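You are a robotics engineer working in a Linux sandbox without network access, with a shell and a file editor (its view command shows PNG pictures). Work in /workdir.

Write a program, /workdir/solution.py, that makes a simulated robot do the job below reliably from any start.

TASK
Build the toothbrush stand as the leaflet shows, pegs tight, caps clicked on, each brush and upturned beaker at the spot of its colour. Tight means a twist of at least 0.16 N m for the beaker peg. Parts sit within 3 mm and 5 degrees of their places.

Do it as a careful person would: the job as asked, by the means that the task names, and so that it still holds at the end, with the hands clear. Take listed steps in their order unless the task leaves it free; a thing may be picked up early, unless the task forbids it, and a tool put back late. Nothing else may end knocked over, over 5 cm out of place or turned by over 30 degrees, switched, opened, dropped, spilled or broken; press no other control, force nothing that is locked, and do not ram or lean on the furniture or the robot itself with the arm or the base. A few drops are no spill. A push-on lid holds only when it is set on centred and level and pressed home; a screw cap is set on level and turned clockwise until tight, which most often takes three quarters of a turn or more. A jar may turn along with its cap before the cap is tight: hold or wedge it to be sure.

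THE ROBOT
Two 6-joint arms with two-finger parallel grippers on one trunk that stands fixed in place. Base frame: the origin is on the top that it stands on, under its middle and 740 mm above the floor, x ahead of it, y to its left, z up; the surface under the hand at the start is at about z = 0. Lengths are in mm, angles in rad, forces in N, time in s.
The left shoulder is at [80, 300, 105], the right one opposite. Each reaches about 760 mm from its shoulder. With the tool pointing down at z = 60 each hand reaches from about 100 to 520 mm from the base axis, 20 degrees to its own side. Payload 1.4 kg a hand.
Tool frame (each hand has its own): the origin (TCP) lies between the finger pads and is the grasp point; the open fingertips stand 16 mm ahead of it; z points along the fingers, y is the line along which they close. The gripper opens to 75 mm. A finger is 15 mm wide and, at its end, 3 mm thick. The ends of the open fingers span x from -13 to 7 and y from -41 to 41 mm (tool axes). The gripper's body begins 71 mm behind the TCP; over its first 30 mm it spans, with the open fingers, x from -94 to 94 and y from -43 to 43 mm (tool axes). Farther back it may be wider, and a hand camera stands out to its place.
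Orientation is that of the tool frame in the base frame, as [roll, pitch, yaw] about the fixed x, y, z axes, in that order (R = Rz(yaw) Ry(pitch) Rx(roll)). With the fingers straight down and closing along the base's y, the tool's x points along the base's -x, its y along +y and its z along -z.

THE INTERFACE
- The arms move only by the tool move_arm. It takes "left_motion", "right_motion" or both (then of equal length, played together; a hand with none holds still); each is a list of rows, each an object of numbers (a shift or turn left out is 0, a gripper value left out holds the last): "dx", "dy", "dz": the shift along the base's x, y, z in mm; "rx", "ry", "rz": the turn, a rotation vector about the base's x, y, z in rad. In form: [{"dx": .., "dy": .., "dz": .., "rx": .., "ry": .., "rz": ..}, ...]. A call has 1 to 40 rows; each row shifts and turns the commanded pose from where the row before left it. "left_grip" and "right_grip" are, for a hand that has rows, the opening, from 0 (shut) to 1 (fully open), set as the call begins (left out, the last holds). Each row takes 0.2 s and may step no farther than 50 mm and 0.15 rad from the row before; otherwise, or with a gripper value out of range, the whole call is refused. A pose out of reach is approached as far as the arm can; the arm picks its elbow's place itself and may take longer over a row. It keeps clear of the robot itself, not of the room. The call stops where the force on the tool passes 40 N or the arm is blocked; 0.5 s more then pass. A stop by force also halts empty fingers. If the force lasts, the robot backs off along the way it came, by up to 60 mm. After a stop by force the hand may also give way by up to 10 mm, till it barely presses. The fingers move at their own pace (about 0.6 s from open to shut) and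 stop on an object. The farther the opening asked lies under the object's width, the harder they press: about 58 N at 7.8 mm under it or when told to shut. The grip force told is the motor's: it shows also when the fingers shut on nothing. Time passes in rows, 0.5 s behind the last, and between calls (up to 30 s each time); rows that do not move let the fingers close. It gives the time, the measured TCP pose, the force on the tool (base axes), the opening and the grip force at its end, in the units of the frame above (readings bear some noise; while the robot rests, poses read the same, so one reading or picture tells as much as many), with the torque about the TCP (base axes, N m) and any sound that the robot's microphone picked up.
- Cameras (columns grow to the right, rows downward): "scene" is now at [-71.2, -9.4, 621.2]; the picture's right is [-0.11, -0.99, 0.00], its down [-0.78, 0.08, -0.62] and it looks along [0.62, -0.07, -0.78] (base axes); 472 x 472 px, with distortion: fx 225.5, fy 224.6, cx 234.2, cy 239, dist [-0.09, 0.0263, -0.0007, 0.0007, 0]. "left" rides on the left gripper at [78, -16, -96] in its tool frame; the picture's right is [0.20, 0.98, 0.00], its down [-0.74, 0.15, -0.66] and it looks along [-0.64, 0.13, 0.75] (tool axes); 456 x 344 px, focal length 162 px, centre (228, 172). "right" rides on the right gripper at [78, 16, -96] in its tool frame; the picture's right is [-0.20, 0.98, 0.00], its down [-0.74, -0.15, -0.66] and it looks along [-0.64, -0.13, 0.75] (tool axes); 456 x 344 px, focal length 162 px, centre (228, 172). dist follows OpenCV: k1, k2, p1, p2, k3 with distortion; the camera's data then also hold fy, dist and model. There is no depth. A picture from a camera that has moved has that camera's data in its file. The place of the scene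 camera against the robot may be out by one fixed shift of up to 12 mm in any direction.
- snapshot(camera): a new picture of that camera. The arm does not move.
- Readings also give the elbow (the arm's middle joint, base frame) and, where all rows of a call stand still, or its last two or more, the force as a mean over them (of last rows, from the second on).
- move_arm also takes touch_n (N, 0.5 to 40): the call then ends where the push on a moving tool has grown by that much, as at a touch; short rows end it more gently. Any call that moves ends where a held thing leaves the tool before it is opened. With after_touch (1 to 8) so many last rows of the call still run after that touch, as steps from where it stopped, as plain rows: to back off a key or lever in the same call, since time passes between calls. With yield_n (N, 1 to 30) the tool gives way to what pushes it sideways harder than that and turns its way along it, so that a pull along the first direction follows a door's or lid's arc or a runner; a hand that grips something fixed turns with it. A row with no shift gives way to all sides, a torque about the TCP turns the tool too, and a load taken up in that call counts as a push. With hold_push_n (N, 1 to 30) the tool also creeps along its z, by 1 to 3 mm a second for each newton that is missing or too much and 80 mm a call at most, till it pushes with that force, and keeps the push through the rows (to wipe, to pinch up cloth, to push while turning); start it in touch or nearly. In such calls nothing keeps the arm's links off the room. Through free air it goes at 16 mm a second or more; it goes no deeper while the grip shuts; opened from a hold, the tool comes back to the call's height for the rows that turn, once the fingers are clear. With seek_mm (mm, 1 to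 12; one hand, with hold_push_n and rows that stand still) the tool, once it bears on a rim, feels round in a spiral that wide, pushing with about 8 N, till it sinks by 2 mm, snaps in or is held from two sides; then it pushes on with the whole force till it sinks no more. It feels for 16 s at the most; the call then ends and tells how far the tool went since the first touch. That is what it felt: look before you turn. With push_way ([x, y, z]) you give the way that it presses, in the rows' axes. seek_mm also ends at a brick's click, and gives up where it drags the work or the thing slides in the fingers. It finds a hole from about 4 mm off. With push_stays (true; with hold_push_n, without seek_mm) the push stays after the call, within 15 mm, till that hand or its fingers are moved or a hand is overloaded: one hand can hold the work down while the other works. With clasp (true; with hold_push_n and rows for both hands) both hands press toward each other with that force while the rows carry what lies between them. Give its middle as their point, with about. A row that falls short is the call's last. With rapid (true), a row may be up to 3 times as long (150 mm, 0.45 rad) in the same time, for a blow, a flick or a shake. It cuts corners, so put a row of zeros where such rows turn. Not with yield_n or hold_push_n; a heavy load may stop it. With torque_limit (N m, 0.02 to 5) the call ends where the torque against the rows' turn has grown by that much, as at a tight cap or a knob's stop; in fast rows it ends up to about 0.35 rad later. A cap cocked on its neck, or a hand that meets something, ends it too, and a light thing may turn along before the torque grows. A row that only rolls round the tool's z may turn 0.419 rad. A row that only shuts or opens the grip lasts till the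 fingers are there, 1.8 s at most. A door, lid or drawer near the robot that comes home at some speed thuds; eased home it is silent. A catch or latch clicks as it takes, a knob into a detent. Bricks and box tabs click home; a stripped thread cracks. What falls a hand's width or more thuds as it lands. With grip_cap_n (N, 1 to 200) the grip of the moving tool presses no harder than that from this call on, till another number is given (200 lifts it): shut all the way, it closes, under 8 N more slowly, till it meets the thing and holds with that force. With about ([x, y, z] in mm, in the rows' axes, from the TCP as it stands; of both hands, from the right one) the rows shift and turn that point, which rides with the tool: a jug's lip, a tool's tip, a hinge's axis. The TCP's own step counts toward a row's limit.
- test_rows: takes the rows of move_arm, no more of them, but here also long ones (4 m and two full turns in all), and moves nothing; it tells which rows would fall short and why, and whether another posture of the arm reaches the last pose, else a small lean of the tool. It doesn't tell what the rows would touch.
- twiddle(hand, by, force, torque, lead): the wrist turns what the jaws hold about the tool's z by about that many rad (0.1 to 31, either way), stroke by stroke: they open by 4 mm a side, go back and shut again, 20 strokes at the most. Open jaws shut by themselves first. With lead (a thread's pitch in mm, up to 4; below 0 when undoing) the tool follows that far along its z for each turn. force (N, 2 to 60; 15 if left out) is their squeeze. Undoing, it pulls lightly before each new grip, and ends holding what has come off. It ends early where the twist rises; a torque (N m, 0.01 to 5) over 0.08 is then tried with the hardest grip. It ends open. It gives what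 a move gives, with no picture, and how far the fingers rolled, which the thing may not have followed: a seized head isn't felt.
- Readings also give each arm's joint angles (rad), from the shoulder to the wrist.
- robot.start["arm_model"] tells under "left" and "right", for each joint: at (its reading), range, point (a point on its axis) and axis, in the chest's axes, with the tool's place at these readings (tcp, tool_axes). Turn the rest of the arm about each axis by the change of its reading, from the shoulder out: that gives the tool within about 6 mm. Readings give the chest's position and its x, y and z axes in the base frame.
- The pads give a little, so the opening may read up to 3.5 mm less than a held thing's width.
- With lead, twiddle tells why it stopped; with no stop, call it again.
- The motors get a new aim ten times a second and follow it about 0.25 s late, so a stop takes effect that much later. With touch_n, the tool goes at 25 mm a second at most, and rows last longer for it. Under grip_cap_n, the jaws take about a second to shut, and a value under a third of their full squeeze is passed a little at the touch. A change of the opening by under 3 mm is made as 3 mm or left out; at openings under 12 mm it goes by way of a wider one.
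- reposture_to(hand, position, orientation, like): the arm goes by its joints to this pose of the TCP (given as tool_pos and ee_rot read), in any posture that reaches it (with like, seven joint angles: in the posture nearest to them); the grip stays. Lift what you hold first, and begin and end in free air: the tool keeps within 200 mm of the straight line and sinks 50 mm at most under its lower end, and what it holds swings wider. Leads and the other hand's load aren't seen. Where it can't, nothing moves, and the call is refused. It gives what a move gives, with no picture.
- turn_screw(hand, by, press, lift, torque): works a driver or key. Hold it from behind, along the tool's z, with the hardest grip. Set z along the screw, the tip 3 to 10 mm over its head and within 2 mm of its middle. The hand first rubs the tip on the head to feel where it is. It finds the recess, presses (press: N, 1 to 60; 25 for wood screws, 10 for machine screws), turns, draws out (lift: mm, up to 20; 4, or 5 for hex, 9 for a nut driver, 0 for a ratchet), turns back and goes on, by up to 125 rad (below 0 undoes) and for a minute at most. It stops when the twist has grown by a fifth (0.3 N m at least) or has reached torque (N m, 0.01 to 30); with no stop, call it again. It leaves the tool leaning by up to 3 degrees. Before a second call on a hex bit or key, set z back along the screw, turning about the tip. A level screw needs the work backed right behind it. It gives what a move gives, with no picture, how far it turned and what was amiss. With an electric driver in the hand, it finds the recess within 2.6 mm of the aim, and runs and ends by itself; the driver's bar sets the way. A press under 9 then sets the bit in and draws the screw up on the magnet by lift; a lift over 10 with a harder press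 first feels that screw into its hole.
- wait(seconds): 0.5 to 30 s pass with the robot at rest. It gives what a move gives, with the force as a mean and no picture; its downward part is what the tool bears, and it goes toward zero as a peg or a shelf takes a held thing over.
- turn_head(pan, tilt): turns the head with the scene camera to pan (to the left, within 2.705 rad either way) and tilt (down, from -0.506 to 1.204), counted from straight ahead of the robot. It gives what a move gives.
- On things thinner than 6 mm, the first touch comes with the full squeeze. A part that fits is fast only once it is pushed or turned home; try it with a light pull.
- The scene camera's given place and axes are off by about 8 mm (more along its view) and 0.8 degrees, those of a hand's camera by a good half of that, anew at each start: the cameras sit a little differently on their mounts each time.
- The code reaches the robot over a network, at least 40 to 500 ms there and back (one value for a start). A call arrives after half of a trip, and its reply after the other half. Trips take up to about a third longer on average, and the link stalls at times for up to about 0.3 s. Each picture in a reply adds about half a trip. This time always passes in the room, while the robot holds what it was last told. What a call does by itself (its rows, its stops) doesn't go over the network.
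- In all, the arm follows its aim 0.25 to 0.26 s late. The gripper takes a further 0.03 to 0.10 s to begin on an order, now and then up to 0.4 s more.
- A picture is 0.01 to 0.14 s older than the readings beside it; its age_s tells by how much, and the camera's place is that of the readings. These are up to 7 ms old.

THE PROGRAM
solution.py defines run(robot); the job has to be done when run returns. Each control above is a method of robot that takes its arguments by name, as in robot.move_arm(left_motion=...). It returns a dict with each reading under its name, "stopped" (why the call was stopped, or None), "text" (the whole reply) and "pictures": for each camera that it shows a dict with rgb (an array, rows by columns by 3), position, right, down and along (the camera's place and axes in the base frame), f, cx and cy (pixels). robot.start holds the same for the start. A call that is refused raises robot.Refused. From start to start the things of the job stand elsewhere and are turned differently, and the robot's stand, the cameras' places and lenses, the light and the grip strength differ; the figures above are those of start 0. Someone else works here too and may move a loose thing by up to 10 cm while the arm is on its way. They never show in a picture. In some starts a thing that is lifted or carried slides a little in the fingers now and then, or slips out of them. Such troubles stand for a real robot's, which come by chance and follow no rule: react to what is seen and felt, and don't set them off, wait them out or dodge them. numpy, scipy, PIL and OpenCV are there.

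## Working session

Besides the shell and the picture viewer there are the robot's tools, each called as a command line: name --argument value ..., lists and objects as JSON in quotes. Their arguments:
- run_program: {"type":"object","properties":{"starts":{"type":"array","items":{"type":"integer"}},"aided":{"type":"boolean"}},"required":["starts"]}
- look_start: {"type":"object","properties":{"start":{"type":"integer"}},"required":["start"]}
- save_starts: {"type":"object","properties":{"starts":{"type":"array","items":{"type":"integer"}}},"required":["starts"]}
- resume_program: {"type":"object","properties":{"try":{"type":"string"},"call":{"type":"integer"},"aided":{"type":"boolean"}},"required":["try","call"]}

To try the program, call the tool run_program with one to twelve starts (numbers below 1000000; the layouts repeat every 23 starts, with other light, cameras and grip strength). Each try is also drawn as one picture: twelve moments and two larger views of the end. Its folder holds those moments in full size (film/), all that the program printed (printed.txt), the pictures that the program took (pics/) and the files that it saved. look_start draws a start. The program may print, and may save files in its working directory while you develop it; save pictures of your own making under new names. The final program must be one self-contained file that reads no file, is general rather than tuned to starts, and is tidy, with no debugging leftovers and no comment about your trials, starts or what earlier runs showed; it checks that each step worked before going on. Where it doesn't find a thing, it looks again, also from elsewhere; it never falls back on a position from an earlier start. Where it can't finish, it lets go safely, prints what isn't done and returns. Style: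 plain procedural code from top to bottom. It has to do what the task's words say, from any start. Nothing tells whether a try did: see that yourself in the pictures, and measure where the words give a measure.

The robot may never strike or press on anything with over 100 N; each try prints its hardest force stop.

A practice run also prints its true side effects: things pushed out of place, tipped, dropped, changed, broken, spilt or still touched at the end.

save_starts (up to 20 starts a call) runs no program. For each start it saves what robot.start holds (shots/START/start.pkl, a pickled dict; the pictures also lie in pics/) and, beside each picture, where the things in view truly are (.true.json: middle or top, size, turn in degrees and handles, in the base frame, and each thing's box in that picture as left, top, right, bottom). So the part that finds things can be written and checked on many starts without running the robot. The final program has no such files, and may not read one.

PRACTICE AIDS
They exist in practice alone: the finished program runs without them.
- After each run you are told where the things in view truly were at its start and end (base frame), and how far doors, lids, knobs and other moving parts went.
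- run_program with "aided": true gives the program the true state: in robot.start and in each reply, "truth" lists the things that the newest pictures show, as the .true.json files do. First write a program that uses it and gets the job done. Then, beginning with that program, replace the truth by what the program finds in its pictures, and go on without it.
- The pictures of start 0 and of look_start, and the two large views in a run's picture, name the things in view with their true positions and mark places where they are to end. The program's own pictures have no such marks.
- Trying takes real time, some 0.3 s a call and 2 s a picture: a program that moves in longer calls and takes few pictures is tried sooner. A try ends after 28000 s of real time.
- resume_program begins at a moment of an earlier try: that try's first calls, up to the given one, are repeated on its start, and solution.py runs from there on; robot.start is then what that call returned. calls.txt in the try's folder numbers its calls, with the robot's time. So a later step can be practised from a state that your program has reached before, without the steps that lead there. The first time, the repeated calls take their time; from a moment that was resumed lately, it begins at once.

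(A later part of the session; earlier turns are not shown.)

View /workdir/v/a.png

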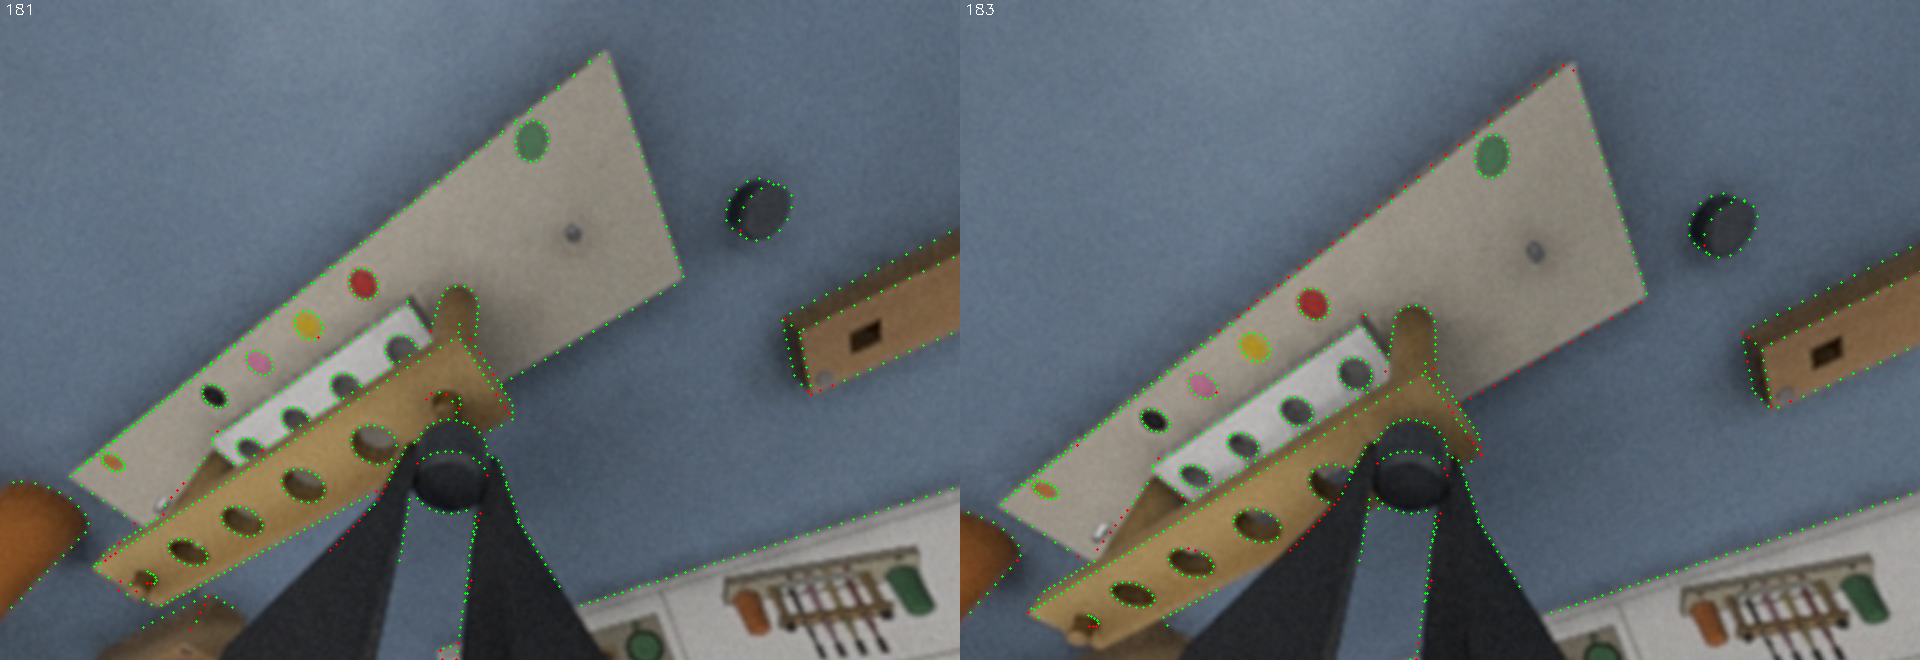

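View /workdir/v/b.png

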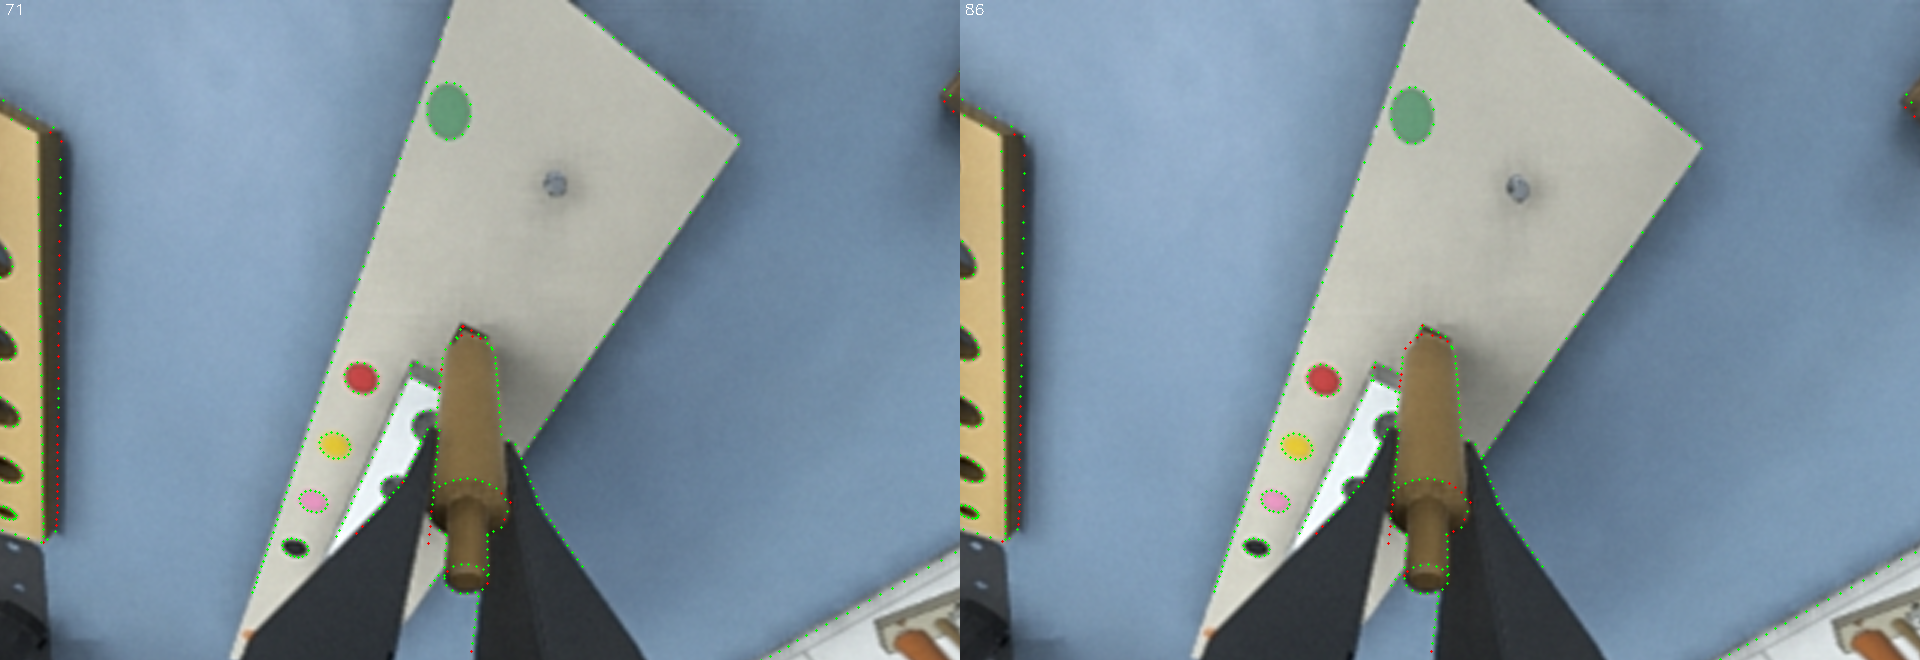

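View /workdir/v/c.png

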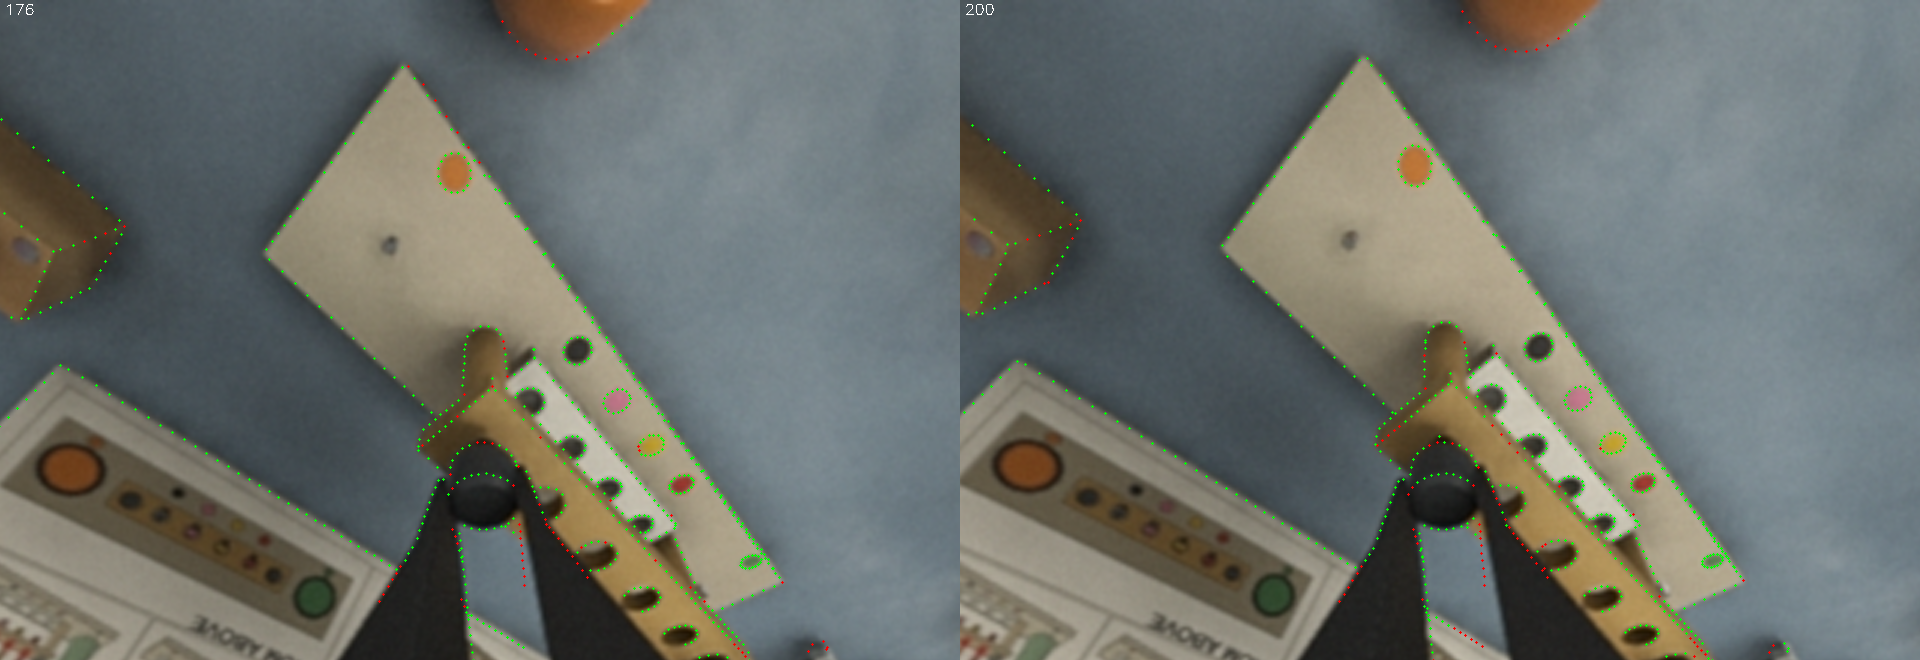

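```bash
cd /workdir/dev; cat > t42.py <<'EOF'
from st import *
# wide-prior fits of things in saved pictures, relative to the foot fitted in the same picture
def alone(v,t,k=1):
    pose,_=S.expected(t,v);root=np.diag([4,4,4,.05,.05,.05])*k
    s=S.fit(v,S.stage(v),t,pose,root)
    if s is None: return None
    C=np.linalg.inv(s.weight.T@s.weight)
    return s,pose,np.sqrt(np.diag(C))
run=sys.argv[1]
for n in sys.argv[2:]:
    v,first=restore('/workdir/runs/%s/st_%04d.pkl'%(run,int(n)))
    foot=S.named('foot')[0];f,fp,sd=alone(v,foot)
    print(n,'foot vs expected',(S.untwist(S.inv(fp)@f.best)*[1,1,1,1e3,1e3,1e3]).round(1),'sd',(sd*[1,1,1,1e3,1e3,1e3]).round(1),'q%.2f'%f.quality)
    _,sl=S.expected(foot,v);print('    prior sd',(np.sqrt(np.diag(sl@S.world.covariance@sl.T))*[1,1,1,1e3,1e3,1e3]).round(1))
    for t in S.world.things:
        if t.name in('bridge','dish','post') and t.place is not None:
            r=alone(v,t)
            if r: print('   ',t.name,'vs foot',(S.untwist(S.inv(f.best@t.place)@r[0].best@S.inv(S.pose_of(np.round((S.inv(t.place)@S.inv(foot.pose)@t.pose)[:3,:3]),np.zeros(3))))*[1,1,1,1e3,1e3,1e3]).round(1),'vs expected',(S.untwist(S.inv(r[1])@r[0].best)*[1,1,1,1e3,1e3,1e3]).round(1),'q%.2f'%r[0].quality)
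EOF
ls ../runs/034_start110 | grep st_01[5-9] | tr '\n' ' '; echo; python t42.py 034_start110 169 173 175 179 181 183 190; sed -n '/^move bridge/,/^move cap/p' ../runs/034_start110/log.txt | tail -32 | cut -c1-170
```

```text
st_0152.pkl st_0154.pkl st_0157.pkl st_0160.pkl st_0162.pkl st_0168.pkl st_0173.pkl st_0175.pkl st_0179.pkl st_0181.pkl st_0183.pkl st_0190.pkl st_0197.pkl 
    held [ 0.983  0.027  1.807  0.007  0.007 -0.   ] 32.8
#141  look right foot10/2 leaf10/1 brid8/0 cap8/1
    held [ 0.778 -0.006  1.929  0.009  0.008 -0.   ] 32.8
#143  look right foot10/1 leaf10/1 brid8/1 cap!7/1
    held [ 0.719  0.019  1.863  0.01   0.009 -0.   ] 32.8
    peck [ 0.5 -1.8 22.  -8.1  1.  -3.1] [ 3.  2. 11.] t=311
#146  look right foot10/1 leaf10/1 brid8/0 cap!7/0
    held [ 0.687  0.031  1.807  0.011  0.011 -0.   ] 32.8
    peck [ -0.4  -1.   22.1 -15.9   7.   -1. ] [ 2.  1. 10.] t=317
#149  look right foot10/2 leaf10/1 brid8/0 cap!7/0
    held [0.627 0.042 1.818 0.011 0.012 0.   ] 32.8
    peck [-1.  -1.6 21.9 -6.6  2.1 -0.1] [ 3.  2. 11.] t=322
#152  look right foot10/1 leaf10/1 brid8/0 cap!6/0
    held [0.61  0.048 1.755 0.012 0.013 0.   ] 32.8
#154  look right foot10/1 leaf10/1 brid9/1 dish10/1 cap!7/0
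    held [ 1.081  0.05   1.537  0.012 -0.023  0.002] 32.8
    peck [  4.7  -2.1  18.2  -8.1 -49.4  -0.4] [2. 1. 8.] t=328
#157  look right foot10/0 leaf10/1 brid8/0
    held [ 1.111  0.038  1.605  0.012 -0.024  0.001] 32.8
    peck [ -2.7  -1.5  21.6 -11.    1.9  -6.6] [ 3.  2. 11.] t=336
#160  look right foot10/0 leaf10/1 brid9/0
    held [ 1.105  0.041  1.55   0.011 -0.022  0.002] 32.8
#162  look right foot10/0 leaf10/1 brid9/1
    held [ 1.203  0.081  1.089  0.006 -0.017  0.004] 32.8
    peck [ 0.  -0.  14.4  8.  11.8 -3.2] [1. 0. 2.] t=341
    home [-2.7 -1.1  0.9 -1.7  7.3 -4.3] [0. 1. 4.] t=344
    home [-0.7 -0.5  0.4 -1.8  4.2 -3.5] [0. 0. 5.] t=347
#168  look right foot10/1 leaf10/0 brid9/1 hold8/1
placed bridge wood [-0.4 -0.7 -0.3] 0.007 yaw 3.14 q 0.98 t=352
== checkpoint 168 t=352 cpu=34
#169  look scene foot8/0 leaf10/1 rack10/0 brid8/0 hold10/0 brus8/0 brus9/0 dish9/0 beak10/1 peg9/0 peg8/0 cap10/0 cap10/0
move cap dark left tilt 0 cost 7.4 [253.  21. 112.] t=352Traceback (most recent call last):
  File "/workdir/dev/t42.py", line 11, in <module>
    v,first=restore('/workdir/runs/%s/st_%04d.pkl'%(run,int(n)))
            ~~~~~~~^^^^^^^^^^^^^^^^^^^^^^^^^^^^^^^^^^^^^^^^^^^^^
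  File "/workdir/dev/st.py", line 6, in restore
    st,(cam,pic),first=pickle.load(open(f,'rb'))
                                   ~~~~^^^^^^^^
FileNotFoundError: [Errno 2] No such file or directory: '/workdir/runs/034_start110/st_0169.pkl'
```

```bash
cd /workdir/dev; python t42.py 034_start110 168 173 175 179 181 183 190; echo; python t42.py 034_start121 174 176 185 200; sed -n 1,16p ../runs/034_start110/log.txt | cut -c1-150
```

```text
168 foot vs expected [ 0.8  0.7  0.8  7.6 -4.4 -2.4] sd [ 0.4  0.2  0.3 13.1  3.7  1.8] q1.00
    prior sd [0.8 0.8 0.5 2.7 2.4 2.2]
173 foot vs expected [ 0.  -1.6  1.4  4.7  1.5 -1.4] sd [0.3 0.8 0.7 3.5 4.  3.4] q0.81
    prior sd [0.7 1.1 1.  3.4 2.7 2.6]
175 foot vs expected [-1.7  0.   2.6 -1.5 -5.1  2.7] sd [0.3 0.7 0.7 3.1 4.4 3.1] q0.94
    prior sd [0.5 0.8 0.7 2.5 2.1 2.2]
179 foot vs expected [  0.4  -2.5   1.7  -3.7  -7.6 -10.6] sd [0.3 0.8 0.7 3.  3.6 3.2] q0.90
    prior sd [0.6 1.1 0.8 3.6 3.9 3.6]
181 foot vs expected [ 1.7  1.8  0.6 73.5 -5.7 -0.7] sd [0.2 0.2 0.3 4.7 2.2 1.6] q0.91
    prior sd [0.9 1.1 0.7 3.3 3.5 3.3]
    bridge vs foot [  0.7   5.3  -2.3 -32.2   0.9  -2. ] vs expected [ -1.7  -0.1  -1.5 -40.9   4.5  -2.7] q0.94
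    post vs foot [ -1.6  -1.3  -0.4 -70.   -7.1   1.1] vs expected [-0.1 -0.2  0.6 11.1  4.   0.3] q1.00
    post vs foot [ -0.1  -0.8  -1.5 -54.9  13.8  20.6] vs expected [ 1.6  0.4 -1.6 18.6  7.7  8.2] q1.00
    dish vs foot [ -0.6   3.6   0.5 -69.1  22.3 -83. ] vs expected [ -1.1  -4.7   0.7   0.2 -20.1 -81.7] q0.66
183 foot vs expected [ 0.4  1.4  2.9 71.2 -0.4 -4.7] sd [0.2 0.2 0.2 4.4 2.1 1.6] q0.89
    prior sd [0.6 0.6 0.4 3.6 2.5 2.1]
    bridge vs foot [  0.6   9.5  -4.6 -92.9   4.1   0.6] vs expected [-0.8 -0.4 -0.9  3.4  4.4 -2.7] q0.95
    post vs foot [   0.8   -1.3   -2.9 -118.   -13.1    3.4] vs expected [  0.5   0.9  -0.   11.7 -46.2  -1.5] q0.90
    post vs foot [  0.5  -1.2  -4.6 -91.7 -16.2  14.2] vs expected [  1.    0.2  -1.9 -20.7 -15.3  -1.8] q0.89
    dish vs foot [ -0.7  -0.8  -2.  -96.7   7.    2.4] vs expected [ 0.2 -0.   0.2 30.2 -7.1 -0.9] q0.98
190 foot vs expected [ 0.7  0.9  2.8 72.  -2.5 -3.4] sd [0.2 0.2 0.3 4.4 2.2 1.6] q0.88
    prior sd [0.8 0.8 0.5 3.4 2.6 2.3]
    bridge vs foot [  0.3  10.   -4.7 -98.1   5.2   0.5] vs expected [-0.4 -0.1 -0.9  2.8  4.9 -1.9] q0.94
    post vs foot [  -0.9   -1.5   -1.5 -116.6  -26.1    6.2] vs expected [  1.2  -0.5   1.3  26.9 -44.    1.8] q1.00
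    post vs foot [ -0.3  -1.2  -2.6 -73.3 -12.8  14.4] vs expected [  0.5  -0.5  -0.3  -1.  -14.   -1.3] q0.94
    dish vs foot [  -0.3   -1.2   -2.7 -121.4    6.     1.1] vs expected [-0.4  0.9 -0.7 53.9 -3.7 -1. ] q1.00

174 foot vs expected [ 0.   0.5  0.7 33.9  3.7  2.4] sd [0.2 0.2 0.2 4.8 2.2 1.6] q1.00
    prior sd [0.9 0.9 0.5 2.7 2.5 2.5]
    bridge vs foot [-0.2  3.1 -0.9  8.1 -2.9  0.9] vs expected [ 0.7  0.3  0.  34.4  0.9  1.4] q0.89
    post vs foot [ -0.5   0.   -1.9 -29.8  -7.6  24.6] vs expected [-0.4 -0.4 -1.5  2.4  3.1  3. ] q0.81
    dish vs foot [-0.4 -0.1  0.1 -3.9 -2.8 -1.9] vs expected [-0.2  0.3  0.5 17.4 -0.1  2.1] q0.97
176 foot vs expected [-1.   0.9  1.2 43.4  4.9  1.4] sd [0.2 0.2 0.3 5.  2.2 1.6] q0.99
    prior sd [0.5 0.5 0.3 1.9 1.6 1.6]
    bridge vs foot [-0.4  4.2 -1.3 15.3 -3.8 -0.5] vs expected [-0.6  0.7  0.2 50.1  1.2 -1. ] q0.94
    post vs foot [  0.1  -0.2  -0.3 -27.7  -4.4  23.7] vs expected [-0.3 -0.8  0.5 -1.9 14.4  0.9] q0.89
    dish vs foot [  0.   -0.6   0.2 -30.7  -5.1  -2.2] vs expected [-0.7  0.   1.   0.8 -1.4  0.6] q0.98
185 foot vs expected [-0.3  1.   0.3 36.6  3.9 -0.7] sd [0.2 0.2 0.2 4.8 2.1 1.6] q0.99
    prior sd [0.7 0.8 0.4 2.4 2.2 2.2]
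    bridge vs foot [-0.   3.7 -0.8  7.2 -4.9 -0.2] vs expected [ 0.3  0.8 -0.2 33.7 -0.9 -2.9] q0.91
    post vs foot [ -0.2  -0.4  -0.2 -37.    5.1  24.6] vs expected [ -0.1  -0.4  -0.3 -10.6  -1.4  -1.2] q0.89
    dish vs foot [  0.1  -0.8   0.3 -35.9  -6.2  -2.8] vs expected [  0.1   0.1   0.2 -10.6  -3.7  -2.2] q0.98
200 foot vs expected [-1.3  0.2  0.7 38.   3.2  3.2] sd [0.2 0.2 0.2 4.8 2.1 1.6] q1.00
    prior sd [0.7 0.8 0.4 2.4 2.2 2.2]
    bridge vs foot [ 0.2  3.9 -0.9 10.6 -4.5 -0.7] vs expected [-0.6 -0.2  0.1 36.  -0.9  0.4] q0.93
    post vs foot [  0.3   0.2  -2.5 -29.7 -32.2  26.8] vs expected [-0.3 -0.9 -2.1 27.5  7.4  3.2] q0.84
    dish vs foot [ -0.1  -0.2   0.2 -12.8  -3.7  -3.6] vs expected [-1.1 -0.1  0.4 15.  -1.9  0.8] q0.98
#0  look scene foot8/1 leaf8/3 rack8/1 brid9/0 hold8/1 dish8/1 beak9/1 peg10/1 peg8/1 cap10/0 cap10/0
#3  look scene foot8/0 leaf8/1 rack8/0 brid9/0 hold8/0 dish9/0 beak10/1 peg9/0 peg8/0 cap10/0 cap10/0
back 536.8950646238804
#6  look scene foot8/0 leaf8/1 rack8/0 brid9/0 hold8/0 dish8/0 beak10/1 beak10/1 peg9/0 peg8/0 cap10/0 cap10/0
#8  look left foot8/1 hold8/2 post10/0 post9/0 dish10/2 cap10/0
#10  look left foot9/2 hold7/0 post9/0 dish8/0 peg8/2 peg8/0 cap10/0 cap10/0
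#12  look left foot8/1 leaf10/1 post10/0 dish9/0
#14moved peg [407. 358.  16.] [405. 357.  16.]
  look left foot9/1 hold9/0 post10/0 post10/0 dish8/0 peg9/1 cap10/0
#15  look scene foot8/0 leaf9/1 rack8/0 brid9/0 dish6/0 beak10/0 beak10/1 peg9/0 peg8/0 cap10/0
#18  look right foot9/1 brid9/0 dish9/1 beak9/1 beak10/1 cap10/0
#20  look right foot8/2 rack8/0 brid9/1 brus8/0 dish8/1
#22  look right foot9/2 rack8/1 brid9/0 brus7/1 dish8/1 beak10/1 cap10/0
#24  look right foot8/2 dish9/1
#25  look scene foot9/0 leaf8/1 brid9/0 hold10/0 post8/0 post9/0 brus9/0 dish9/0 peg9/0 peg8/0 cap10/0 cap10/0
== checkpoint 25 t=65 cpu=11
```

```bash
cd /workdir; wc -l src/*.py; ls runs | tail -15; cat dev/build.py
```

```text
   117 src/a_geometry.py
   128 src/b_parts.py
   122 src/c_arm.py
   126 src/d_filter.py
   237 src/e_vision.py
   144 src/f_find.py
   113 src/g_plan.py
   190 src/h_move.py
   260 src/i_survey.py
   155 src/j_grasp.py
   497 src/k_steps.py
    32 src/y_setup.py
    13 src/z_run.py
  2134 total
033_start101
033_start103
033_start107
034_start110
034_start111
034_start112
034_start113
034_start114
034_start115
034_start116
034_start117
034_start118
034_start119
034_start120
034_start121
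"""build.py final | build.py [resume=path] [exp=file] [report] [limit=N]"""
import sys,glob,re
src=''.join(open(f).read() for f in sorted(glob.glob('/workdir/src/*.py')))
A=dict((a.split('=')+[1])[:2] for a in sys.argv[1:])
if 'final' in A:
    src=''.join(l for l in src.splitlines(True) if not l.rstrip().endswith('# dev'));src=re.sub(r'\n{4,}','\n\n\n',src)
else:
    src+=open('/workdir/dev/tail.py').read()+'\nRESUME=%r\nREPORT=%r\nKEEP=%r\nLIMIT=%s\nSETBACKS=%s\n'%(A.get('resume') and '/workdir/'+A['resume'],'report' in A,'nokeep' not in A,A.get('limit',999),A.get('setbacks',3))
    if 'exp' in A: src+=open('/workdir/dev/'+A['exp']).read()
compile(src,'solution.py','exec');open('/workdir/solution.py','w').write(src)
```

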